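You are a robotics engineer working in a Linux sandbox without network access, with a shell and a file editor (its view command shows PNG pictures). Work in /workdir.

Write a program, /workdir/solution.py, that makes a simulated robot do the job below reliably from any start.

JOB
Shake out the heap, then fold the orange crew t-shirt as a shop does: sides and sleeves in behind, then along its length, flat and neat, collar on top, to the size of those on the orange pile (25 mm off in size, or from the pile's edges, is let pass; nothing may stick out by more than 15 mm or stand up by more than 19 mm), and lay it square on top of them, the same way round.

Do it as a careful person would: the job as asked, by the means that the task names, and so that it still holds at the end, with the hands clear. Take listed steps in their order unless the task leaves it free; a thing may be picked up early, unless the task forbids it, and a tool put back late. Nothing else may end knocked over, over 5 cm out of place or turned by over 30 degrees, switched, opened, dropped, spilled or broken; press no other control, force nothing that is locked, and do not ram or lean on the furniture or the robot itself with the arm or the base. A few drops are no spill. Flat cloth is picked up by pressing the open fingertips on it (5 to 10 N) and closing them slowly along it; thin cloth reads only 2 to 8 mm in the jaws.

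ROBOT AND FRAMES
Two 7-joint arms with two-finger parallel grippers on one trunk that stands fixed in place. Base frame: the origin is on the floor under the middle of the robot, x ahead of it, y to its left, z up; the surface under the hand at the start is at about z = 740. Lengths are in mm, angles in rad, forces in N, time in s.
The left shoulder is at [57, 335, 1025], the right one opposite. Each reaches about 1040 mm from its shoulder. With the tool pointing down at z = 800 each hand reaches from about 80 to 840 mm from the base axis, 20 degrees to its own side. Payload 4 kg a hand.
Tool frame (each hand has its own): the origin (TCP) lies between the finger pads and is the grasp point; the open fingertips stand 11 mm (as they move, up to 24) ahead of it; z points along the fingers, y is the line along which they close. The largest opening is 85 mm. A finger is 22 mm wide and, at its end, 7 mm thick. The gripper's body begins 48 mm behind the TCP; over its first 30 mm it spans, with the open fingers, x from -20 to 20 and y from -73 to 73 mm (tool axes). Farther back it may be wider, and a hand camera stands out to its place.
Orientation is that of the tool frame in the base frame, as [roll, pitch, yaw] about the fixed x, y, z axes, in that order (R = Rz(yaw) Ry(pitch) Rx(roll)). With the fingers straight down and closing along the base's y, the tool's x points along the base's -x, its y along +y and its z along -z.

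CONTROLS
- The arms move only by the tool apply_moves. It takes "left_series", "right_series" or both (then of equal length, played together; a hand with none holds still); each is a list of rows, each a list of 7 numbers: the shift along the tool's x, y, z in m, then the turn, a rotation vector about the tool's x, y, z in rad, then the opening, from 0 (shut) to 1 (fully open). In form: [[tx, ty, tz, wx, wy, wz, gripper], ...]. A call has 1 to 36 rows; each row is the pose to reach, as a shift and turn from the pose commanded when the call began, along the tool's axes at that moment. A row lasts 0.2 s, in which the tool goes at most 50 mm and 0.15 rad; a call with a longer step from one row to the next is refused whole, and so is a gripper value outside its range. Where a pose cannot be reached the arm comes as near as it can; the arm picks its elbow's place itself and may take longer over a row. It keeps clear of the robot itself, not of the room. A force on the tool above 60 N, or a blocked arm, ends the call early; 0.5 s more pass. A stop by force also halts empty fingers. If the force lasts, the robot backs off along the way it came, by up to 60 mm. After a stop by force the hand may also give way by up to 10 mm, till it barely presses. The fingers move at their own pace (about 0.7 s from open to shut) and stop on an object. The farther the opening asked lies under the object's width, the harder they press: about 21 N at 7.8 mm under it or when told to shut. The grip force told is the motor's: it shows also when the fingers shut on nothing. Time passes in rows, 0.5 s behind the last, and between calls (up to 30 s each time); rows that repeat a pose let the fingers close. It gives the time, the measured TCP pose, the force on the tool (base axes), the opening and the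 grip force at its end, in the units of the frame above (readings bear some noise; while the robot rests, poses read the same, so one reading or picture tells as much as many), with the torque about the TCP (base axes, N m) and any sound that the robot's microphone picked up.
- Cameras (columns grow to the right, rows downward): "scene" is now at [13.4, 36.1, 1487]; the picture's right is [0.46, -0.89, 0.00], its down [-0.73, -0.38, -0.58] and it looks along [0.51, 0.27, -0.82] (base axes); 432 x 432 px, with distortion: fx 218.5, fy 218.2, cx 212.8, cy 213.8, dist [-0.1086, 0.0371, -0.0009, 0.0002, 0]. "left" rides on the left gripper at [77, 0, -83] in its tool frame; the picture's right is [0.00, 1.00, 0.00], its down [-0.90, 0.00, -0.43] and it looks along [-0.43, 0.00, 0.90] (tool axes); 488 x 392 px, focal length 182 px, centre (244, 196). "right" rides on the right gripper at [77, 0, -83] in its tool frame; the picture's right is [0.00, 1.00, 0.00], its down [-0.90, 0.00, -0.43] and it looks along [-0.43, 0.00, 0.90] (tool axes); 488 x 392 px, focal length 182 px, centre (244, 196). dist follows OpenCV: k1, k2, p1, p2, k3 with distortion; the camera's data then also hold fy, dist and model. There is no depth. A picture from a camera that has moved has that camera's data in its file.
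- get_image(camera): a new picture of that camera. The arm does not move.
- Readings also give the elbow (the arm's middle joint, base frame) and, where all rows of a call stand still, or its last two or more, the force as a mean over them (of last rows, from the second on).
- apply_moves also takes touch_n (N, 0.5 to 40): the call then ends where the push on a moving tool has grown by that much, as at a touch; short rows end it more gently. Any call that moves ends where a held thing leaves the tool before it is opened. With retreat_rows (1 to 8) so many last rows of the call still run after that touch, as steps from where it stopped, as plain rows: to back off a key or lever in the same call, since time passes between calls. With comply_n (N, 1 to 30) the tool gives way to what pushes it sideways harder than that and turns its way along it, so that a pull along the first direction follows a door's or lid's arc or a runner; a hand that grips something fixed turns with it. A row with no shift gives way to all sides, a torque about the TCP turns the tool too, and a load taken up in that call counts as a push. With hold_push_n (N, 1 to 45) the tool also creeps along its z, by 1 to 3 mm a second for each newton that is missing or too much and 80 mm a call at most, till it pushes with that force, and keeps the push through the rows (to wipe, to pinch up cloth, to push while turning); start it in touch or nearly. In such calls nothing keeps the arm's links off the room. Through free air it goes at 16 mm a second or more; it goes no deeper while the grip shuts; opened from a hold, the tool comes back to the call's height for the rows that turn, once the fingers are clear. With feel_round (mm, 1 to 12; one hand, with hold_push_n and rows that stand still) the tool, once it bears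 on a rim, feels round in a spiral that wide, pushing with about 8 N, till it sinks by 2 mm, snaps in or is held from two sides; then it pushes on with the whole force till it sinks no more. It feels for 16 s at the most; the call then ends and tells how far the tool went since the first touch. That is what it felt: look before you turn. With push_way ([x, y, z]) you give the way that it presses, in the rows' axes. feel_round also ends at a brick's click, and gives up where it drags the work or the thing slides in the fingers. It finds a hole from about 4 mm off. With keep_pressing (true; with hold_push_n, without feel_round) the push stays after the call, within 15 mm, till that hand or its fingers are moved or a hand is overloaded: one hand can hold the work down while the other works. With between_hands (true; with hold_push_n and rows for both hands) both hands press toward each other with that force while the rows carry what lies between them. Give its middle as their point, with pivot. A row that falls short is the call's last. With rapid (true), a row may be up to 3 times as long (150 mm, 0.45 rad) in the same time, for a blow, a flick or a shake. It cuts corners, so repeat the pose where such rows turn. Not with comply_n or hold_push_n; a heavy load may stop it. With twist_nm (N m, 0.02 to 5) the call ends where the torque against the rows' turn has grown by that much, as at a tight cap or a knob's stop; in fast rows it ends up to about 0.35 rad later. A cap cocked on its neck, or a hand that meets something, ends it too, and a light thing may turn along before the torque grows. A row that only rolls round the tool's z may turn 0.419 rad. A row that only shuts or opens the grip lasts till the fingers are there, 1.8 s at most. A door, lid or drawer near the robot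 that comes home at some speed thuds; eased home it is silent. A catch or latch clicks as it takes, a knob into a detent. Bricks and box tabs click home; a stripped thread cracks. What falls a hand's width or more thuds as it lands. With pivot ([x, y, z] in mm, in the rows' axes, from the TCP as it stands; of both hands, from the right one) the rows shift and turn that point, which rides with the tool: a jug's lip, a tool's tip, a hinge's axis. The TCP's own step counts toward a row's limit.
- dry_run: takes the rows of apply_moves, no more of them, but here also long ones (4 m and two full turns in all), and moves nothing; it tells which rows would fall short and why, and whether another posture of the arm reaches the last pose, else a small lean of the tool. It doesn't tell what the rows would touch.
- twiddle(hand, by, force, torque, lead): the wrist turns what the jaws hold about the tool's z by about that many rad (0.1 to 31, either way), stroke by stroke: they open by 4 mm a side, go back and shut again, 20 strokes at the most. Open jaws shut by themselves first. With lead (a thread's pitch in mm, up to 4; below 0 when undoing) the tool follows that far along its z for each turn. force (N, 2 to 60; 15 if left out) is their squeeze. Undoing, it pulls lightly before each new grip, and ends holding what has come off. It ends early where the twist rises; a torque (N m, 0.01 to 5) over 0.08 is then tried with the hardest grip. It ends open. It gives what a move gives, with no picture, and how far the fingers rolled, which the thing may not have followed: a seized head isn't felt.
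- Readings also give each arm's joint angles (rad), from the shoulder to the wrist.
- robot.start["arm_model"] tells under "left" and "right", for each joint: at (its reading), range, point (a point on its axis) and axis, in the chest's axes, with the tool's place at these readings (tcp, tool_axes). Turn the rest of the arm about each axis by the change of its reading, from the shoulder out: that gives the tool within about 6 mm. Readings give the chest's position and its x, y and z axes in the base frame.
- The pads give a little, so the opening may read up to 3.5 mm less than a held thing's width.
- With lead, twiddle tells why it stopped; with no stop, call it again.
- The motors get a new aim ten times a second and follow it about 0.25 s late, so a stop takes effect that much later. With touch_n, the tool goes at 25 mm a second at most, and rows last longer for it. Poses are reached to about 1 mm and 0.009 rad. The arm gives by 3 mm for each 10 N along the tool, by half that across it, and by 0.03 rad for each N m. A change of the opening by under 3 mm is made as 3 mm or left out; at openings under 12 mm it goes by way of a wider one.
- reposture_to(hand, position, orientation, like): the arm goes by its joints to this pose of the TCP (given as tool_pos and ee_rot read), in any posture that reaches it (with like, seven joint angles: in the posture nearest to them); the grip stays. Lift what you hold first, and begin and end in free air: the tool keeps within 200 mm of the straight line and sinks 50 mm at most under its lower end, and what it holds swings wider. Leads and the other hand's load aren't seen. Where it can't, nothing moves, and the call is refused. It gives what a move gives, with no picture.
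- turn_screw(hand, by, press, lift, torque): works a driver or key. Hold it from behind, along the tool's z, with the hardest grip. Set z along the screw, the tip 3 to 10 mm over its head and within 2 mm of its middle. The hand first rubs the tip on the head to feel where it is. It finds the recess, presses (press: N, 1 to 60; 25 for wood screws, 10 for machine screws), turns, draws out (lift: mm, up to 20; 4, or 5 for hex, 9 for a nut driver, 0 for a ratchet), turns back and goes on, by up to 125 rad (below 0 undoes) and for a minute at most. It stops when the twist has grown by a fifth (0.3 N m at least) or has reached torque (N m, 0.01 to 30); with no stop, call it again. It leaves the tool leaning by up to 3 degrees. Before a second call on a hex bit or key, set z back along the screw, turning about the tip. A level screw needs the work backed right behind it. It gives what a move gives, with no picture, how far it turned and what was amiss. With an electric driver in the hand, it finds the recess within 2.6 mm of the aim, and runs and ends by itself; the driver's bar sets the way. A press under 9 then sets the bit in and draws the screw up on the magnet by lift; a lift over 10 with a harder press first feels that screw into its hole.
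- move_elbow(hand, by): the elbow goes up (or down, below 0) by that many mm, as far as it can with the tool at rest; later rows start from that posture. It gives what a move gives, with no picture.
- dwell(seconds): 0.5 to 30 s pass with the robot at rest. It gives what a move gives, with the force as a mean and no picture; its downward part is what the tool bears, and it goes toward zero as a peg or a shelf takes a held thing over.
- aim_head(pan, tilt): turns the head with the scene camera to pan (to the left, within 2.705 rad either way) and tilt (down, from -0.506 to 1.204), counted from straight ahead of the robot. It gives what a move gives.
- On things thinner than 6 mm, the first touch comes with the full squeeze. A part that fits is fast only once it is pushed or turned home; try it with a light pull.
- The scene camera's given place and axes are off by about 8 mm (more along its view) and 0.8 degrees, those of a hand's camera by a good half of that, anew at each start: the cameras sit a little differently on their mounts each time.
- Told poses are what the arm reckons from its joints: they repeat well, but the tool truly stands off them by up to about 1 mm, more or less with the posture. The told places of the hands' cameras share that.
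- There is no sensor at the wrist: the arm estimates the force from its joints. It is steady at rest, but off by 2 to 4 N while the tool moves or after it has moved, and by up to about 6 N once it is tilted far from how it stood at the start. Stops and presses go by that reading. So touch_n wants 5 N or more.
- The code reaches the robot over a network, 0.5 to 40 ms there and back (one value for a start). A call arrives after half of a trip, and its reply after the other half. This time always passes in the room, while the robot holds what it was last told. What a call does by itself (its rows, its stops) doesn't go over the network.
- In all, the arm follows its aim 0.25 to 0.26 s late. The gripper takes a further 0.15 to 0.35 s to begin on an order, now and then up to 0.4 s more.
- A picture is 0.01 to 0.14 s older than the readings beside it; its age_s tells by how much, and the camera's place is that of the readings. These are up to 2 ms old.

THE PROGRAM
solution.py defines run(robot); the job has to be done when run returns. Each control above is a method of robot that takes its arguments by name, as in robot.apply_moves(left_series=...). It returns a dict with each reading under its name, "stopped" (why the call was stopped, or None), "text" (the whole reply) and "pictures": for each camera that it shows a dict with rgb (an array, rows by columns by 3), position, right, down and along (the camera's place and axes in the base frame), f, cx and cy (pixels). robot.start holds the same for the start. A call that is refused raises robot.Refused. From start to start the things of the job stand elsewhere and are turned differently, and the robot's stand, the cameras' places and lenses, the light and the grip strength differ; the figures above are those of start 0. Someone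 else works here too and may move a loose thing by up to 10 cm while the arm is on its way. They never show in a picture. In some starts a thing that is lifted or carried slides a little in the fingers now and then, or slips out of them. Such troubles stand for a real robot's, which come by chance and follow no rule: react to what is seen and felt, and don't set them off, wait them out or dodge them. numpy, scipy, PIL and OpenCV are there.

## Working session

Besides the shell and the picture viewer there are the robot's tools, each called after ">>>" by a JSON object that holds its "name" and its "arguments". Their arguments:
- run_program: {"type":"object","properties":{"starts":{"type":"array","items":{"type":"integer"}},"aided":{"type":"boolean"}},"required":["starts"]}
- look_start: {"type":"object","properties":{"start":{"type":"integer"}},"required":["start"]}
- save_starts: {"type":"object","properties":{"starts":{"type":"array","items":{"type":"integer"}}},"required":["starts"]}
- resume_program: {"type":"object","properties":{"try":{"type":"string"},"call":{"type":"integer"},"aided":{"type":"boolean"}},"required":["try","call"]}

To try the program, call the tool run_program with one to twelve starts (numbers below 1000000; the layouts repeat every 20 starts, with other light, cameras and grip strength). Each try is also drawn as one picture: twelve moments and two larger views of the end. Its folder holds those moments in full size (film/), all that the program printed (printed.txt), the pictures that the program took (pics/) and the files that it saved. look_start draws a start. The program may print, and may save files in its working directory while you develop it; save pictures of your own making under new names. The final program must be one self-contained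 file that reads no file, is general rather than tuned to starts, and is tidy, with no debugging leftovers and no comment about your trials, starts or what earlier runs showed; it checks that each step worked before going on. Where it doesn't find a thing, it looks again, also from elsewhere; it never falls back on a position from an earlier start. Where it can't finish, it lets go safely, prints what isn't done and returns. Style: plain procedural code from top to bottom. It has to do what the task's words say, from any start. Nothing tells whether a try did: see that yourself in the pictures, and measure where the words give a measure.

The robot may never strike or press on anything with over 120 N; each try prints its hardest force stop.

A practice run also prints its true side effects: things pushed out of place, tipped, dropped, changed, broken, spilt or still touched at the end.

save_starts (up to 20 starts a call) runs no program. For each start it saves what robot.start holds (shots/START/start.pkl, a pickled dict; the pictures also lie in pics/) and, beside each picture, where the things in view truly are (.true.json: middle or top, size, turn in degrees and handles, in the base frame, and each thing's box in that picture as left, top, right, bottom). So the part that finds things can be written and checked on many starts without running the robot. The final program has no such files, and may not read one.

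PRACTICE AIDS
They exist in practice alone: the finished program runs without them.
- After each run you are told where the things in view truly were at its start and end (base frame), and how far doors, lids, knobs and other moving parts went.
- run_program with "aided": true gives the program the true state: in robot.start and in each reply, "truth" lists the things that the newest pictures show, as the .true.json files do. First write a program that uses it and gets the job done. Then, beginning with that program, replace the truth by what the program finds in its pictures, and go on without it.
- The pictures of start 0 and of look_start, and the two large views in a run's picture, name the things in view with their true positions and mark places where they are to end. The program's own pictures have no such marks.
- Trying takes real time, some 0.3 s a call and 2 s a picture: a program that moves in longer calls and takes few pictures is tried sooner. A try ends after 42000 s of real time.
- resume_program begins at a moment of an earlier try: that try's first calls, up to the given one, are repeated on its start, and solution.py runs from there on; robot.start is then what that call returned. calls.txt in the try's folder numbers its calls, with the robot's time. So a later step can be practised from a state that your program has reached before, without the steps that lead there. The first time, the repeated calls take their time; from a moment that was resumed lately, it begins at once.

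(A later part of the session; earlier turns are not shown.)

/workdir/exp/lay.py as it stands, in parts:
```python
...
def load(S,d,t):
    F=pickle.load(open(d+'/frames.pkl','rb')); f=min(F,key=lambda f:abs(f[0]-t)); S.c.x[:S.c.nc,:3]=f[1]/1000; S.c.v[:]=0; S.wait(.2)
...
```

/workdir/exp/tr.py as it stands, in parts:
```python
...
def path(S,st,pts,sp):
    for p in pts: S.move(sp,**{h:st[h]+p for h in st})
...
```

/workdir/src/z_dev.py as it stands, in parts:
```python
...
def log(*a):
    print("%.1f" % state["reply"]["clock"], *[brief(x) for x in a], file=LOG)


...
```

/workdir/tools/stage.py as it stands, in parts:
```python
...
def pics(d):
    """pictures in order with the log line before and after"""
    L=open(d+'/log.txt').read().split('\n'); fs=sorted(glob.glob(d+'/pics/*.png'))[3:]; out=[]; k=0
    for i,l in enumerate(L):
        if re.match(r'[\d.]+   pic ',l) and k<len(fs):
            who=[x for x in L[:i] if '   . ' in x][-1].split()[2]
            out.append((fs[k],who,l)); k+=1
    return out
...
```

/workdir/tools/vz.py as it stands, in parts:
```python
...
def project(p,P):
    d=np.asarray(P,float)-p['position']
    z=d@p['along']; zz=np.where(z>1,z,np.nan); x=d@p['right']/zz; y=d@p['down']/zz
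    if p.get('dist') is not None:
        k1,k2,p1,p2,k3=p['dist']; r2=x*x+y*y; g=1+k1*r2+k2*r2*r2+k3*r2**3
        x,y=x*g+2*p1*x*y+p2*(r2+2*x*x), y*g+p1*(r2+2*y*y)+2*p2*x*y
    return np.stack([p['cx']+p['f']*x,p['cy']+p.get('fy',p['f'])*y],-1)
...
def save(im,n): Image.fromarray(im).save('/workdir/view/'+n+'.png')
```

View /workdir/view/ov.png

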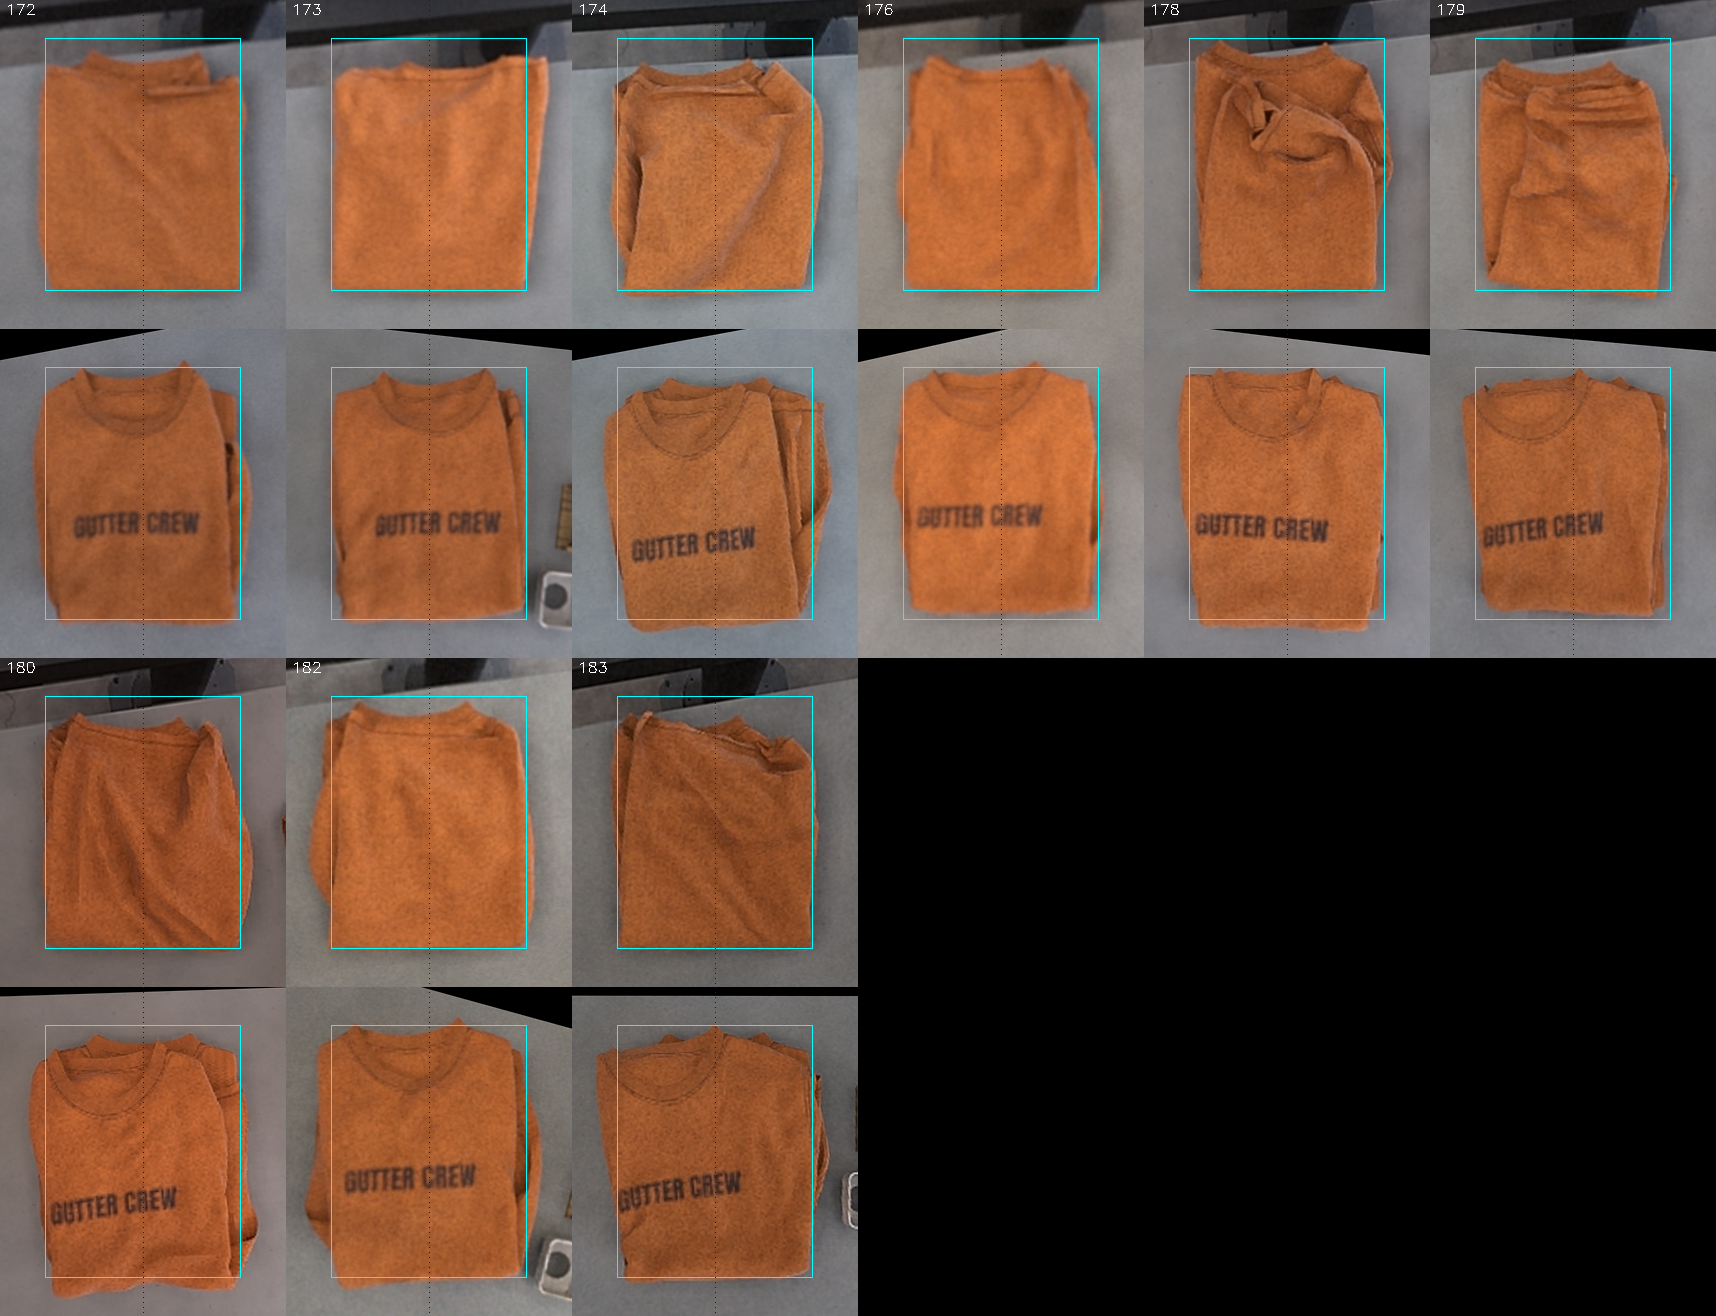

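```bash
cd /workdir; cat tools/stage.py; python3 tools/stage.py s2 6 "look<fold" left 1 200 1000 20 480 1.7 748 runs/016_start{187,188,191,195,184,185,189,190,196,197,198,186}
```

```text
"""stage.py NAME COLS N x0 x1 y0 y1 res DIR... : ortho crop of the N-th left picture after the first diagonal look"""
import sys,glob,re,os; sys.path[:0]=['/workdir/tools']
import numpy as np, cv2, vz
def pics(d):
    """pictures in order with the log line before and after"""
    L=open(d+'/log.txt').read().split('\n'); fs=sorted(glob.glob(d+'/pics/*.png'))[3:]; out=[]; k=0
    for i,l in enumerate(L):
        if re.match(r'[\d.]+   pic ',l) and k<len(fs):
            who=[x for x in L[:i] if '   . ' in x][-1].split()[2]
            out.append((fs[k],who,l)); k+=1
    return out
if __name__=='__main__':
    n,c,who,cam,idx=sys.argv[1],int(sys.argv[2]),sys.argv[3],sys.argv[4],int(sys.argv[5]); x0,x1,y0,y1,res,z=map(float,sys.argv[6:12]); ims=[]
    for d in sys.argv[12:]:
        if not os.path.exists(d+'/film.png'): continue
        f=[f for f,w,l in pics(d) if re.search(who,w) and f.endswith(cam+'.png')]
        if not -len(f)<=idx<len(f): continue
        f=f[idx]; im=vz.ortho(vz.load(f),z,x0,x1,y0,y1,res,True).copy()
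        cv2.putText(im,f.split('start')[-1].replace('/pics',''),(30,26),0,.5,(255,255,255)); ims.append(im)
    while len(ims)%c: ims.append(ims[0]*0)
    vz.save(np.vstack([np.hstack(ims[i:i+c]) for i in range(0,len(ims),c)]),n)
```

View /workdir/view/s2.png

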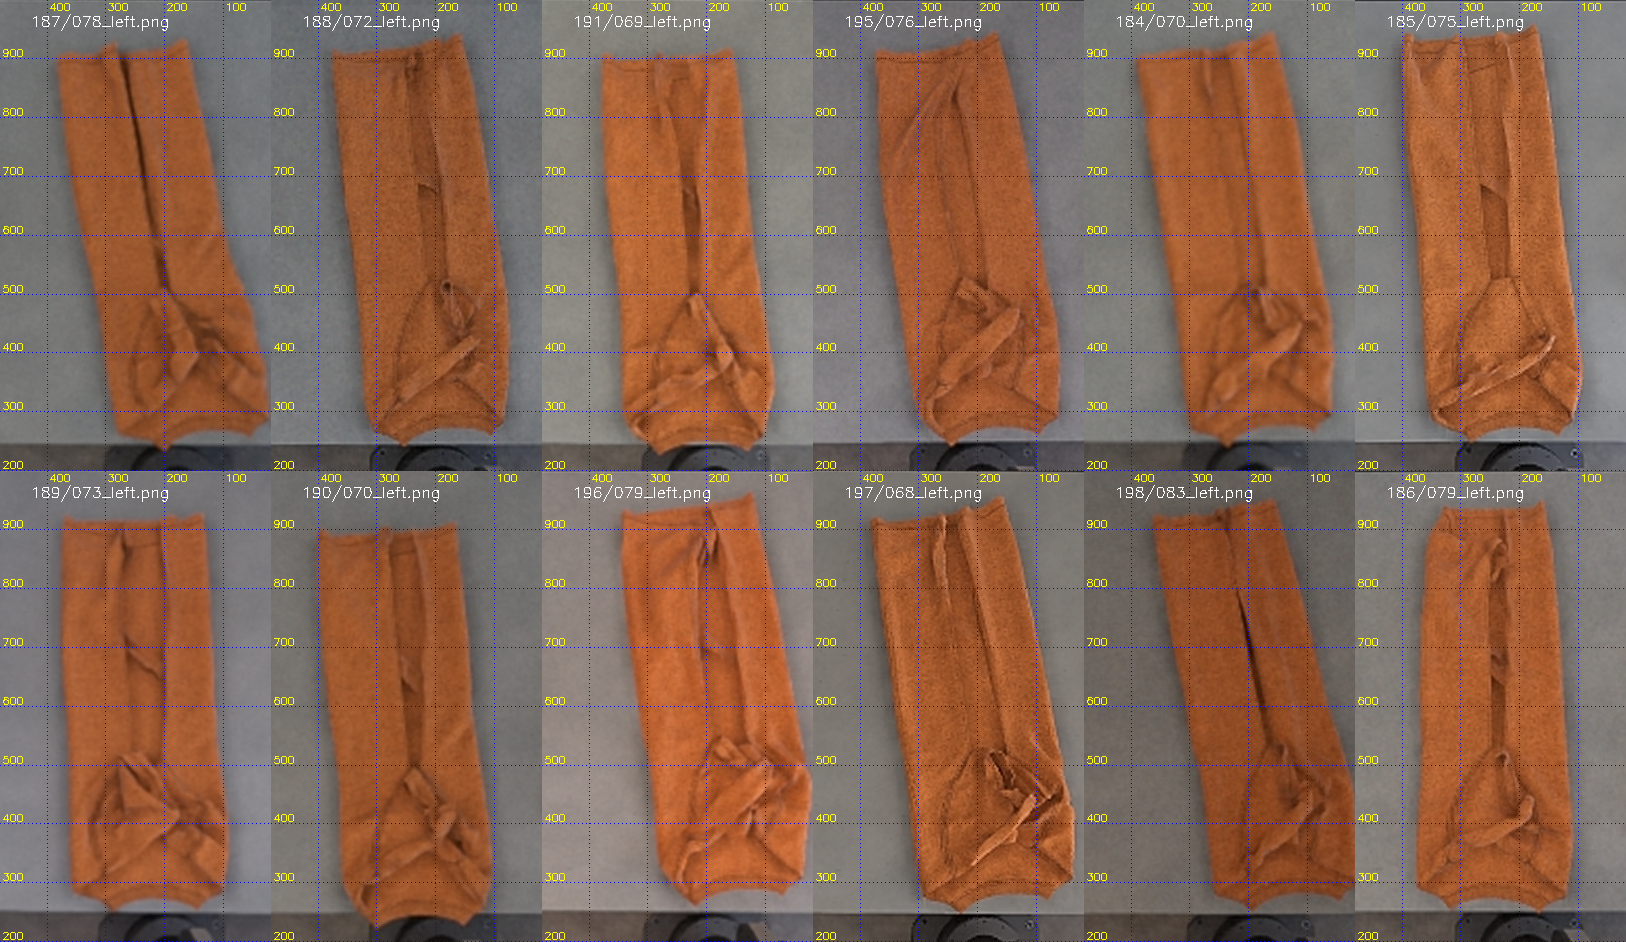

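```bash
cd /workdir; python3 - <<'E'
import glob,re,numpy as np
seen={}
for d in sorted(glob.glob('runs/01[3-6]_start*')):
    s=int(d.split('start')[1]); L=open(d+'/log.txt').read()
    m=re.findall(r'pile \{origin=\[([-\d.]+),([-\d.]+)\] angle=([-\d.]+) size=\[([-\d.]+),([-\d.]+)\]',L)
    if m: seen.setdefault(s%20,[]).append([float(x) for x in m[0]])
for k in sorted(seen):
    a=np.array(seen[k]); x,y,t=a[:,:3].mean(0)
    u=np.array([np.cos(t),np.sin(t)]); v=np.array([-u[1],u[0]])
    out=[]
    for far in (185,245):
        p=np.array([x,y])+far*u+64*v
        out.append((round(p[0]),round(np.linalg.norm(np.r_[p,1110]-[57,335,1025]))))
    print(k,a[:,0].round(),a[:,1].round(),round(t,2),a[:,3],a[:,4],out)
E
for s in 189 188; do awk '/ packet /{p=1} p&&/heights/{exit} p' runs/016_start$s/log.txt | cut -c1-260; done
```

```text
0 [588. 577.] [-185. -184.] -0.02 [350. 351.] [270. 274.] [(769, 852), (829, 904)]
1 [667. 669.] [-249. -250.] 0.22 [357. 352.] [277. 273.] [(835, 919), (894, 963)]
2 [647. 651.] [-301. -301.] 0.27 [347. 360.] [269. 279.] [(810, 922), (868, 961)]
3 [621. 610.] [-318. -318.] 0.0 [348. 352.] [271. 275.] [(800, 952), (860, 1000)]
4 [579. 576.] [-208. -212.] 0.06 [357. 353.] [277. 274.] [(758, 848), (818, 896)]
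5 [619. 616.] [-200. -200.] -0.07 [350. 351.] [270. 271.] [(807, 896), (866, 949)]
6 [514. 507.] [-188. -185.] -0.26 [352. 359.] [272. 278.] [(706, 827), (764, 882)]
7 [571. 568.] [-298. -290.] 0.04 [346. 352.] [269. 274.] [(751, 894), (811, 940)]
8 [678. 686. 675.] [-194. -201. -194.] 0.17 [349. 351. 343.] [271. 272. 265.] [(851, 910), (910, 957)]
9 [623. 615. 610.] [-310. -316. -313.] 0.04 [350. 349. 353.] [271. 271. 275.] [(799, 944), (858, 990)]
10 [542. 547. 540.] [-171. -179. -182.] -0.24 [353. 356. 354.] [273. 275. 274.] [(738, 845), (796, 901)]
11 [621. 628. 617.] [-312. -321. -308.] -0.03 [351. 351. 348.] [276. 272. 272.] [(809, 959), (869, 1008)]
12 [734. 736.] [-200. -199.] -0.18 [357. 348.] [277. 270.] [(928, 1011), (987, 1067)]
13 [675. 670.] [-321. -321.] 0.12 [354. 350.] [276. 271.] [(849, 980), (909, 1025)]
14 [568. 564.] [-182. -186.] -0.18 [348. 347.] [270. 267.] [(759, 860), (818, 914)]
15 [535. 528. 530.] [-197. -203. -203.] -0.03 [356. 358. 349.] [275. 279. 271.] [(718, 819), (778, 869)]
16 [559. 560. 553.] [-243. -252. -243.] -0.22 [351. 353. 355.] [272. 272. 274.] [(752, 895), (810, 949)]
17 [567. 574. 576.] [-252. -249. -245.] 0.2 [348. 361. 353.] [269. 280. 274.] [(741, 842), (800, 884)]
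18 [550. 548. 545.] [-216. -211. -213.] 0.11 [352. 355. 350.] [273. 274. 270.] [(724, 817), (784, 863)]
19 [598. 592.] [-217. -217.] 0.08 [354. 348.] [274. 270.] [(774, 864), (834, 911)]
118.2 packet [-138,132] {left=330 right=326} 349
118.2 pinch {left=[562,310] right=[574,180]} 64 0
121.7   . press_and_shut<pinch 11 | l [563,322,765] F[-3, 1, 6] w65.3 lag2 q[-0.7, 1.1, -0.7, 1.4, -0.0, 0.9, 1.7] | r [575,172,767] F[-3, -3, 2] w64.3 lag4 q[0.1, 1.6, -1.6, 1.0, 1.2, 1.1, 0.5]  t5777
124.7   . press_and_shut<pinch 2 | l [562,325,770] F[-3, 2, 8] w8.4 lag3 q[-0.7, 1.1, -0.7, 1.4, -0.0, 1.0, 1.7] | r [574,169,772] F[-3, -1, 6] w8.9 lag7 q[0.1, 1.6, -1.6, 1.0, 1.2, 1.1, 0.5]  t5985
126.0   . press_and_shut<pinch 4 | l [562,325,791] F[-2, 3, -1] w7.7 lag2 q[-0.7, 1.1, -0.7, 1.4, -0.0, 1.0, 1.7] | r [575,168,792] F[-4, -2, -2] w7.9 lag3 q[0.1, 1.6, -1.6, 1.0, 1.2, 1.1, 0.5]  t6133
128.9   . lift_onto_pile<persist 11 | l [433,260,1170] F[-4, 3, -2] w7.7 lag1 q[-1.3, 0.2, -1.1, 1.5, -0.4, 1.4, 1.7] | r [443,102,1176] F[-3, 0, -2] w7.7 lag2 q[-0.0, 0.9, -1.9, 1.3, 1.0, 1.4, 0.1]  t6317
132.7   . lift_onto_pile<persist 11 | l [780,-228,1159] F[-2, 3, 0] w7.7 lag4 q[0.5, 0.9, -0.3, 0.8, 0.5, 0.4, 0.9] | r [787,-386,1164] F[-2, 2, -2] w7.7 lag2 q[-0.8, 1.4, -2.3, 1.1, 1.4, 1.2, 1.5]  t6547
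132.7 over pile
132.7   pic scene
136.8   . lift_onto_pile<persist 14 | l [442,-238,813] F[-2, 2, 2] w7.7 lag4 q[1.4, 0.9, 0.5, 1.9, -0.0, -0.5, 0.5] | r [443,-396,817] F[-2, 2, 0] w7.7 lag4 q[-1.6, 2.0, -1.8, 2.2, 1.5, 1.1, 1.3]  t6874
138.8   . let_go<lift_onto_pile 4 | l [393,-239,912] F[-4, 3, 1] w30.5 lag5 q[1.6, 0.7, 0.6, 1.9, -0.1, -0.3, 0.6] | r [396,-398,916] F[-3, 2, -1] w30.5 lag3 q[-1.7, 1.7, -2.0, 2.3, 1.2, 1.0, 1.2]  t7141
141.2   . lift_onto_pile<persist 6 | l [448,252,1098] F[-1, -1, 0] w30.5 lag3 q[1.1, 0.3, 1.2, 1.5, -0.3, 1.5, 0.4]  t7149
145.1   . picture_from_above<bumps_on_pile 8 | l [480,660,1150] F[1, 2, 0] w85.2 lag1 q[-0.0, 0.5, 1.3, 1.1, -0.6, 1.6, 0.4] | r [515,-253,1137] F[-1, 0, 2] w85.2 lag2 q[-0.5, 0.4, -1.2, 1.3, 0.5, 1.6, -0.6]  t7160
145.1   pic right
147.0   . picture_from_above<bumps_on_pile 2 | l [480,661,1150] F[0, 1, -1] w85.2 lag1 q[-0.0, 0.5, 1.3, 1.1, -0.6, 1.6, 0.4] | r [515,-372,1138] F[0, 0, 0] w85.2 lag2 q[-0.8, 0.4, -1.2, 1.3, 0.5, 1.5, -0.3]  t7165
147.0   pic right
120.0 packet [-122,128] {left=341 right=343} 325
120.0 pinch {left=[558,278] right=[572,158]} 64 0
123.4   . press_and_shut<pinch 10 | l [562,288,766] F[-2, 1, 2] w64.0 lag4 q[-0.7, 1.1, -0.7, 1.5, 0.0, 0.8, 1.5] | r [574,148,767] F[0, -1, 3] w64.0 lag3 q[0.1, 1.6, -1.5, 1.0, 1.0, 1.1, 0.7]  t5942
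125.9   . press_and_shut<pinch 2 | l [563,291,772] F[-3, 0, 9] w8.0 lag7 q[-0.7, 1.1, -0.7, 1.5, 0.0, 0.8, 1.5] | r [574,147,771] F[-1, 1, 6] w7.6 lag6 q[0.1, 1.6, -1.5, 1.0, 1.0, 1.1, 0.7]  t6163
127.4   . press_and_shut<pinch 4 | l [563,292,792] F[-2, 1, 0] w8.0 lag4 q[-0.7, 1.1, -0.7, 1.5, 0.0, 0.9, 1.5] | r [574,145,791] F[0, 2, 2] w7.1 lag1 q[0.1, 1.5, -1.5, 1.0, 1.0, 1.1, 0.7]  t6278
130.4   . lift_onto_pile<persist 11 | l [452,232,1150] F[-1, 1, 0] w8.0 lag4 q[-1.2, 0.2, -1.2, 1.6, -0.4, 1.3, 1.6] | r [466,84,1148] F[0, 1, 1] w7.1 lag2 q[-0.1, 0.9, -1.8, 1.3, 0.8, 1.3, 0.4]  t6464
133.2   . lift_onto_pile<persist 10 | l [828,-92,1144] F[-3, 1, 1] w7.6 lag5 q[0.3, 0.8, -0.4, 0.9, 0.5, 0.4, 0.9] | r [848,-240,1139] F[-1, 1, 0] w7.1 lag2 q[-0.5, 1.3, -2.0, 0.8, 1.2, 1.1, 1.7]  t6614
133.2 over pile
133.2   pic scene
137.4   . lift_onto_pile<persist 14 | l [515,-148,817] F[-1, 1, 2] w7.6 lag5 q[1.2, 0.9, 0.4, 2.0, -0.1, -0.6, 0.6] | r [535,-293,816] F[1, -1, 0] w7.1 lag2 q[-1.2, 1.9, -1.7, 2.1, 1.6, 0.9, 1.2]  t7137
140.1   . let_go<lift_onto_pile 4 | l [469,-156,917] F[-4, 2, 1] w29.6 lag6 q[1.4, 0.7, 0.6, 2.0, -0.2, -0.3, 0.7] | r [488,-302,916] F[1, 1, 1] w30.0 lag3 q[-1.3, 1.7, -1.9, 2.2, 1.4, 1.0, 1.1]  t7247
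142.7   . lift_onto_pile<persist 6 | l [453,250,1101] F[0, 1, -1] w29.6 lag3 q[1.0, 0.3, 1.0, 1.5, -0.3, 1.5, 0.3]  t7255
146.2   . picture_from_above<bumps_on_pile 8 | l [481,660,1150] F[1, 1, 0] w85.3 lag1 q[-0.0, 0.5, 1.2, 1.1, -0.6, 1.6, 0.4] | r [580,-136,1137] F[0, 1, 2] w85.3 lag2 q[0.0, 0.6, -0.8, 0.9, 0.5, 1.7, -0.7]  t7266
146.2   pic right
147.4   . picture_from_above<bumps_on_pile 2 | l [481,660,1150] F[0, 1, 0] w85.3 lag1 q[-0.0, 0.5, 1.2, 1.1, -0.6, 1.6, 0.4] | r [579,-255,1136] F[0, 1, 1] w85.3 lag2 q[-0.3, 0.5, -0.9, 1.0, 0.5, 1.6, -0.5]  t7270
147.4   pic right
```

```bash
cd /workdir; for b in 012 013 014 015 016; do echo "== $b"; grep -h -A22 "^def fold_length" old/b$b/f_fold.py | grep -E "pinch\(|across =|spots =|spot =" | cut -c1-200; python3 - $b <<'E'
import sys,glob,re
for d in sorted(glob.glob('/workdir/runs/%s_start*'%sys.argv[1])):
    L=open(d+'/log.txt').read().split('\n')
    i=[k for k,l in enumerate(L) if re.match(r'[\d.]+ (hem|strip) ',l)]
    if not i: continue
    seg=L[i[0]:]
    j=[k for k,l in enumerate(seg) if 'swing_over' in l or 'fold_over' in l]
    if not j: continue
    w=[re.findall(r' w([\d.]+)',l) for l in seg[:j[0]+1] if 'press_and_shut<pinch 4' in l or 'swing_over' in l]
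    F=[re.findall(r'F\[[-\d]+, [-\d]+, ([-\d]+)\]',l) for l in seg[:j[0]+1] if re.search('press_and_shut<pinch',l)][:2]
    hem=[l for l in seg if ' hem ' in l][:1]
    sh=[l for l in seg if ' short ' in l][:1]
    print(d[-3:],w,F,hem[0][:40] if hem else '',sh[0][:40] if sh else '')
E
done
```

```text
== 012
    spots = {}
    pinch(spots, {hand: table_axes(hand, spots[hand]) for hand in HANDS}, placed(frame, [0, 130]), 2 * VARIANT["hemu"] + 16.0, layers=3, tilt=0.1, thick=3.6)
146 [['56.4'], ['3.6', '3.6']] [['1', '-2'], ['1', '-4']]  114.4 short [22,16]
== 013
    spots = {}
    pinch(spots, {hand: table_axes(hand, spots[hand]) for hand in HANDS}, placed(frame, [0, 130]), 44.0, layers=3, tilt=0.1)
148 [['4.3', '3.6'], ['4.3', '3.3']] [['1', '-2'], ['3', '0']]  114.0 short [31,5.93]
149 [['3.1', '3.9'], ['2.7', '3.5']] [['-1', '-3'], ['2', '0']]  124.3 short [27,11]
151 [['1.9', '3.5'], ['1.6', '3.5']] [['1', '4'], ['1', '5']]  117.8 short [39,22]
152 [['2.4', '2.0'], ['2.0', '2.0']] [['2', '2'], ['3', '1']]  108.1 short [70,67]
154 [['4.0', '4.0'], ['4.0', '3.6']] [['0', '0'], ['4', '2']]  114.6 short [30,13]
155 [['2.0', '2.0'], ['1.7', '1.7']] [['1', '4'], ['3', '4']]  107.2 short [18,2.99]
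156 [['2.4', '3.2'], ['2.4', '3.2']] [['1', '2'], ['2', '4']]  110.5 short [26,14]
158 [['2.3', '4.1'], ['2.3', '3.5']] [['1', '0'], ['2', '2']]  101.2 short [13,-35]
159 [['2.4', '3.8'], ['2.4', '3.8']] [['2', '-3'], ['3', '0']]  117.1 short [66,47]
== 014
    spots = {hand: placed(frame, points[hand]) for hand in HANDS}
    pinch(spots, {hand: table_axes(hand, spots[hand]) for hand in HANDS}, placed(frame, [0, 130]), 2 * VARIANT["hemin"] + 16, layers=3, force=9.0, tilt=0.1)
160 [['4.0', '2.9'], ['4.0', '2.9']] [['2', '5'], ['5', '4']]  109.9 short {left=[17,0.02] right=[15,0.
161 [['2.7', '3.6'], ['2.7', '3.6']] [['0', '-2'], ['3', '2']]  113.5 short {left=[11,0.01] right=[12,-0
162 [['4.0', '6.1'], ['4.0', '6.1']] [['1', '2'], ['4', '2']]  102.4 short {left=[21,0.09] right=[5.62,
163 [['2.9', '3.2'], ['2.4', '3.2']] [['1', '3'], ['2', '5']]  108.0 short {left=[23,0.12] right=[1.84,
164 [['2.3', '3.0'], ['2.3', '3.0']] [['-1', '4'], ['1', '4']]  109.9 short {left=[16,0.08] right=[3.29,
166 [['2.5', '2.5'], ['2.5', '2.5']] [['-2', '0'], ['0', '1']]  104.8 short {left=[28,0.00] right=[32,-0
167 [['3.5', '4.4'], ['3.5', '4.0']] [['1', '1'], ['4', '2']]  161.2 short {left=[21,0.01] right=[19,0.
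168 [['4.5', '3.5'], ['4.5', '3.2']] [['1', '3'], ['2', '2']]  103.0 short {left=[20,0.08] right=[6.49,
169 [['3.2', '4.3'], ['3.2', '4.3']] [['2', '3'], ['2', '6']]  164.2 short {left=[19,0.01] right=[21,-0
170 [['2.8', '2.1'], ['2.4', '2.1']] [['2', '2'], ['3', '2']]  153.7 short {left=[33,0.04] right=[24,0.
== 015
    spots = {hand: placed(frame, points[hand]) for hand in HANDS}
    pinch(spots, {hand: table_axes(hand, spots[hand]) for hand in HANDS}, placed(frame, [0, 130]), 76.0, layers=3, force=9.0, tilt=0.1)
172 [['2.4', '2.4'], ['2.4', '2.4']] [['0', '-2'], ['2', '-1']]  113.1 short {left=28 right=19} 0.00 [28,
173 [['2.4', '4.9'], ['2.4', '4.9']] [['2', '3'], ['2', '4']]  116.1 short {left=18 right=18} 0.00 [18,
174 [['3.1', '5.9'], ['3.1', '5.2']] [['1', '3'], ['3', '4']]  103.1 short {left=7.52 right=-5.75} 0.00
176 [['2.5', '3.6'], ['2.5', '3.6']] [['2', '0'], ['3', '3']]  111.7 short {left=22 right=21} 0.00 [24,
178 [['2.4', '4.0'], ['2.4', '4.0']] [['1', '3'], ['1', '4']]  112.4 short {left=18 right=13} 0.00 [12,
179 [['4.0', '6.0'], ['4.4', '6.0']] [['2', '3'], ['5', '4']]  121.9 short {left=-16 right=-5.86} 0.00 
180 [['3.5', '3.9'], ['3.1', '3.9']] [['4', '2'], ['4', '5']]  105.8 short {left=24 right=9} 0.00 [30,2
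182 [['2.4', '2.4'], ['2.4', '2.4']] [['2', '0'], ['2', '0']]  124.8 short {left=29 right=21} 0.00 [35,
183 [['2.3', '7.0'], ['2.3', '6.2']] [['1', '0'], ['1', '2']]  114.1 short {left=25 right=7.00} 0.00 [2
== 016
    spots = {}
        across = np.mean(sides) + SIDE[hand] * max((sides[1] - sides[0]) / 2 - 30, 88)
        spot = placed(frame, [across, edge_at(local, across, -1) + 19])
    pinch(spots, {hand: table_axes(hand, spots[hand]) for hand in HANDS}, placed(frame, [0, 130]), 76.0, layers=3, force=9.0, tilt=0.1)
184 [['3.9', '6.8'], ['3.9', '6.5']] [['1', '3'], ['3', '4']] 92.8 hem -2.22 [-118,123] 331 105.9 short {left=-7.69 right=-16} 0.00 
185 [['2.1', '4.5'], ['2.1', '4.5']] [['-2', '3'], ['1', '4']] 103.7 hem -5.45 [-119,116] 336 117.1 short {left=1.20 right=-0.67} 0.00
186 [['1.6', '2.4'], ['1.2', '2.4']] [['2', '3'], ['3', '4']] 102.3 hem -6.00 [-89,110] 327 114.6 short {left=11 right=17} 0.00 [12,
187 [['6.8', '3.4'], ['6.5', '3.0']] [['-1', '-1'], ['5', '1']] 103.7 hem 4.69 [-67,156] 339 114.9 short {left=-16 right=-16} 0.00 [-
188 [['2.3', '6.3'], ['2.3', '6.1']] [['-1', '4'], ['4', '5']] 99.6 hem 3.37 [-111,117] 339 112.3 short {left=3.97 right=-0.27} 0.00
189 [['3.1', '4.8'], ['3.1', '4.3']] [['1', '1'], ['5', '3']] 98.7 hem 5.59 [-128,115] 323 109.9 short {left=-4.58 right=1.68} 0.00
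190 [['2.3', '4.4'], ['2.3', '4.0']] [['4', '2'], ['4', '5']] 91.9 hem 3.37 [-110,126] 335 104.6 short {left=1.16 right=3.26} 0.00 
191 [['2.3', '4.8'], ['2.3', '4.8']] [['5', '-1'], ['2', '0']] 93.9 hem 7.21 [-105,121] 345 104.7 short {left=10 right=7.29} 0.00 [1
195 [['3.8', '8.0'], ['3.1', '7.3']] [['3', '-1'], ['6', '3']] 94.1 hem 1.74 [-110,107] 338 106.7 short {left=-0.89 right=-0.69} 0.0
196 [['3.9', '3.9'], ['3.9', '3.9']] [['0', '0'], ['2', '3']] 106.3 hem -1.38 [-101,128] 323 117.5 short {left=-3.82 right=-22} 0.00 
197 [['3.6', '5.3'], ['3.6', '5.3']] [['3', '1'], ['2', '3']] 92.3 hem -1.50 [-115,122] 327 104.5 short {left=-16 right=-31} 0.00 [-
198 [['4.0', '3.2'], ['3.6', '3.2']] [['3', '5'], ['5', '5']] 107.4 hem -4.90 [-81,135] 338 120.2 short {left=-24 right=-27} 0.00 [-
```

```bash
cd /workdir; tail -4 runs/015_start176/log.txt | cut -c1-900; cat tools/tops.py | head -30; grep -E " (heights|bumps|END) " runs/016_start{187,188,191,195}/log.txt | cut -c1-220
```

```text
163.4   pic right {centre=[551,-241,792] corners=[[369,-329,788],[687,-400,790],[745,-151,773],[428,-89,803]] top_z=816 own_corners=[[712,-185,781],[658,-363,785],[623,-227,795],[630,-321,795]] lies_open=0.29 neck=[730,-260,781]} {centre=[555,-248,769] size=[286,372,20] yaw=-102 tilt=0 foot_top_z=[760,779]} {centre=[570,-244,749] size=[286,372,20] yaw=-105 tilt=0 foot_top_z=[736,762]}
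163.4 END 12 [-3.24,11,14,21]
166.4   . finale<fold_and_lay 8 | l [499,151,884] F[-3, 1, 0] w85.1 lag5 q[-0.6, 0.7, -0.8, 2.0, -0.6, 0.4, 1.9]  t8543
166.4   pic left {centre=[551,-241,792] corners=[[369,-329,788],[687,-400,790],[745,-151,773],[428,-89,803]] top_z=816 own_corners=[[712,-185,781],[658,-363,785],[623,-227,795],[630,-321,795]] lies_open=0.29 neck=[730,-260,781]} {centre=[555,-248,769] size=[286,372,20] yaw=-102 tilt=0 foot_top_z=[760,779]} {centre=[570,-244,749] size=[286,372,20] yaw=-105 tilt=0 foot_top_z=[736,762]}
"""tops.py NAME DIR t1 t2 ... : mock top views at times (or n=K evenly from t0)"""
import sys,pickle,re; sys.path[:0]=['/workdir/sim','/workdir/tools']
import numpy as np, pins, os
S=pins.Sim(**eval(os.environ.get('PAR','{}'))); d=None
for a in sys.argv[2:]:
    if '/' in a:
        d=a; F=pickle.load(open(d+'/frames.pkl','rb')); v=list(map(float,re.search(r'origin=\[(.*?),(.*?)\] angle=(\S+)',open(d+'/log.txt').read()).groups())); S.pile=v; continue
    for t in (np.linspace(*map(float,a.split(':')[:2]),int(a.split(':')[2])) if ':' in a else [float(a)]):
        f=min(F,key=lambda f:abs(f[0]-t)); S.top(c=(600,float(os.environ.get("CY",170))),size=1100,px=380,txt='%s %.1f'%(d[-4:],f[0]),X=f[1].astype(float))
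pins.sheet(S.ims,4,sys.argv[1])
runs/016_start187/log.txt:161.1 heights [770,810,823,825]
runs/016_start187/log.txt:161.1 bumps [[39,20,15],[-3.00,27,13],[51,60,13],[51,-20,12],[-153,-112,11],[-165,112,10]]
runs/016_start187/log.txt:177.6 heights [774,806,815,818]
runs/016_start187/log.txt:177.6 bumps [[39,2.00,12],[-9,-112,11],[81,112,11],[62,-97,10],[-54,111,9],[-96,-112,8]]
runs/016_start187/log.txt:193.2 heights [770,805,813,817]
runs/016_start187/log.txt:193.2 bumps [[32,11,12],[-114,112,12],[73,14,8],[75,83,7.99],[-54,46,7.96],[40,53,7.80]]
runs/016_start187/log.txt:195.0 END 12 [9,-0.64,12,20]
runs/016_start188/log.txt:147.4 heights [784,795,807,811]
runs/016_start188/log.txt:147.4 bumps [[35,2.00,15],[-108,112,13],[-3.00,-17,12],[-141,-112,12]]
runs/016_start188/log.txt:161.0 heights [782,793,800,802]
runs/016_start188/log.txt:161.0 bumps [[42,14,9],[-141,-112,9],[18,112,7.71],[-141,111,7.70]]
runs/016_start188/log.txt:162.1 END 9 [9,9,13,0.43]
runs/016_start191/log.txt:145.5 heights [788,805,818,823]
runs/016_start191/log.txt:145.5 bumps [[19,11,18],[-19,-5.50,13],[62,6.50,13],[-15,37,11],[-132,112,10],[-140,-112,9]]
runs/016_start191/log.txt:160.2 heights [787,803,809,813]
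runs/016_start191/log.txt:160.2 bumps [[22,19,10],[47,-16,6.48],[80,79,6.48],[-165,96,6.46],[-18,6.50,5.93],[-61,-25,4.48]]
runs/016_start191/log.txt:166.7 heights [787,804,810,814]
runs/016_start191/log.txt:166.7 bumps [[24,17,10],[78,111,6.85],[51,-16,6.85],[80,66,6.85],[-16,5.00,6.63],[-150,112,5.07]]
runs/016_start191/log.txt:168.0 END 10 [10,-2.07,15,21]
runs/016_start195/log.txt:141.2 heights [795,804,815,819]
runs/016_start195/log.txt:141.2 bumps [[51,36,15],[101,-112,14],[59,-112,12],[51,-5.50,11],[87,59,11],[103,98,10]]
runs/016_start195/log.txt:155.2 heights [793,799,808,811]
runs/016_start195/log.txt:155.2 bumps [[-129,112,12],[36,32,12],[-1.50,11,10],[36,-10,10],[-165,-112,7.68],[97,-100,7.68]]
runs/016_start195/log.txt:170.0 heights [791,798,805,809]
runs/016_start195/log.txt:170.0 bumps [[44,32,11],[-165,112,9],[0.00,6.50,9],[90,-112,9],[60,-7.00,6.91],[-52,19,6.91]]
runs/016_start195/log.txt:171.1 END 11 [4.12,14,5.89,0.87]
```

```bash
cd /workdir; cat tools/vz.py | head -60; ls shots | head; ls shots/0 shots/0/pics; cat shots/0/pics/*right*.true.json | head -c 2500
```

```text
import numpy as np, cv2, pickle, json, glob, os
from PIL import Image
def load(path):
    d=json.load(open(path[:-4]+'.json')); p={k:(np.array(v) if isinstance(v,list) else v) for k,v in d.items()}
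    p['rgb']=np.array(Image.open(path).convert('RGB')); return p
def project(p,P):
    d=np.asarray(P,float)-p['position']
    z=d@p['along']; zz=np.where(z>1,z,np.nan); x=d@p['right']/zz; y=d@p['down']/zz
    if p.get('dist') is not None:
        k1,k2,p1,p2,k3=p['dist']; r2=x*x+y*y; g=1+k1*r2+k2*r2*r2+k3*r2**3
        x,y=x*g+2*p1*x*y+p2*(r2+2*x*x), y*g+p1*(r2+2*y*y)+2*p2*x*y
    return np.stack([p['cx']+p['f']*x,p['cy']+p.get('fy',p['f'])*y],-1)
def ortho(p,z=740,x0=100,x1=1050,y0=-700,y1=950,res=2.0,grid=True):
    xs=np.arange(x1,x0,-res); ys=np.arange(y1,y0,-res)
    X,Y=np.meshgrid(xs,ys,indexing='ij')
    uv=np.nan_to_num(project(p,np.stack([X,Y,np.full_like(X,z)],-1)),nan=-9).astype(np.float32)
    im=cv2.remap(p['rgb'],uv[...,0],uv[...,1],cv2.INTER_CUBIC)
    if grid:
        for x in range(int(np.ceil(x0/100))*100,int(x1),100):
            r=min(int((x1-x)/res),im.shape[0]-1); im[r,::4]=(0,0,255); cv2.putText(im,str(x),(2,r-2),0,.35,(255,255,0),1)
        for y in range(int(np.ceil(y0/100))*100,int(y1),100):
            c=min(int((y1-y)/res),im.shape[1]-1); im[::4,c]=(0,0,255); cv2.putText(im,str(y),(c+2,10),0,.35,(255,255,0),1)
    return im
def save(im,n): Image.fromarray(im).save('/workdir/view/'+n+'.png')
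0
1
10
100
101
102
103
104
105
106
shots/0:
pics
start.pkl

shots/0/pics:
000_left.json
000_left.png
000_left.true.json
000_right.json
000_right.png
000_right.true.json
000_scene.json
000_scene.png
000_scene.true.json
{"time_s": 0.0, "things": [{"name": "orange crew t-shirt", "centre": [447.0, 253.0, 784.0], "corners": [[357.0, 323.0, 743.0], [381.0, 108.0, 747.0], [555.0, 181.0, 750.0], [510.0, 328.0, 801.0]], "top_z": 884.0, "own_corners": [[353.0, 245.0, 743.0], [457.0, 271.0, 742.0], [366.0, 128.0, 752.0], [378.0, 312.0, 741.0]], "lies_open": 0.12, "neck": [556.0, 221.0, 744.0], "box": [281, 138, 421, 248]}, {"name": "folded crew t-shirt", "centre": [588.0, -189.0, 769.0], "size": [286.0, 372.0, 20.0], "yaw": -91.0, "tilt": 0, "foot_top_z": [760.0, 779.0], "box": [77, 167, 216, 284]}, {"name": "folded crew t-shirt", "centre": [605.0, -187.0, 749.0], "size": [286.0, 372.0, 20.0], "yaw": -94.0, "tilt": 0, "foot_top_z": [736.0, 762.0], "box": [91, 166, 217, 276]}]}
```

```bash
cd /workdir; cat > tools/truebox.py <<'E'
"""truebox.py NAME DIRS: first and last picture of the pile with the true boxes"""
import sys,re,glob; sys.path[:0]=['/workdir/tools']
import numpy as np, cv2, vz
from stage import pics
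cols=[]
for d in sys.argv[2:]:
    s=int(d.split('start')[1])
    import json
    T=[t for t in json.load(open('/workdir/shots/%d/pics/000_scene.true.json'%(s%20)))['things'] if t['name'].startswith('folded')] if 0 else None
    L=open(d+'/log.txt').read()
    B=re.findall(r'centre=\[([-\d.]+),([-\d.]+),[-\d.]+\] size=\[286,372,20\] yaw=([-\d.]+)',L)[-2:]
    B=np.array(B,float); o=B[0,:2]; a=np.radians(B[0,2]+90)
    P=[f for f,w,_ in pics(d) if f.endswith('right.png') and re.search('picture_from_above',w)]
    row=[]
    for f,z in ((P[0] if len(P)<4 else [f for f,w,_ in pics(d) if 'picture_from_above<find_pile' in w][0],775),(P[-1],795)):
        U,V=np.meshgrid(np.arange(230,-230,-1.0),np.arange(190,-190,-1.0),indexing='ij')
        X=o[0]+np.cos(a)*U-np.sin(a)*V; Y=o[1]+np.sin(a)*U+np.cos(a)*V
        pic=vz.load(f); uv=np.nan_to_num(vz.project(pic,np.stack([X,Y,np.full_like(X,z)],-1)),nan=-9).astype(np.float32)
        im=cv2.remap(pic['rgb'],uv[...,0],uv[...,1],cv2.INTER_CUBIC)
        for b,c in zip(B,((0,255,255),(0,0,255))):
            t=np.radians(b[2]+90); R=np.array([[np.cos(t),np.sin(t)],[-np.sin(t),np.cos(t)]])
            q=np.array([[186,143],[186,-143],[-186,-143],[-186,143]])@R+b[:2]-o
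            q=q@np.array([[np.cos(a),-np.sin(a)],[np.sin(a),np.cos(a)]])
            cv2.polylines(im,[np.c_[190-q[:,1],230-q[:,0]].round().astype(np.int32)],True,c,1)
        cv2.putText(im,d[-3:],(5,14),0,.5,(255,255,255)); row.append(im)
    cols.append(np.vstack(row))
n=4
while len(cols)%n and len(cols)>n: cols.append(cols[0]*0)
vz.save(np.vstack([np.hstack(cols[i:i+n]) for i in range(0,len(cols),n)]),sys.argv[1])
E
python3 tools/truebox.py tb runs/015_start{173,176,178,179}
```

```text
(no output)
```

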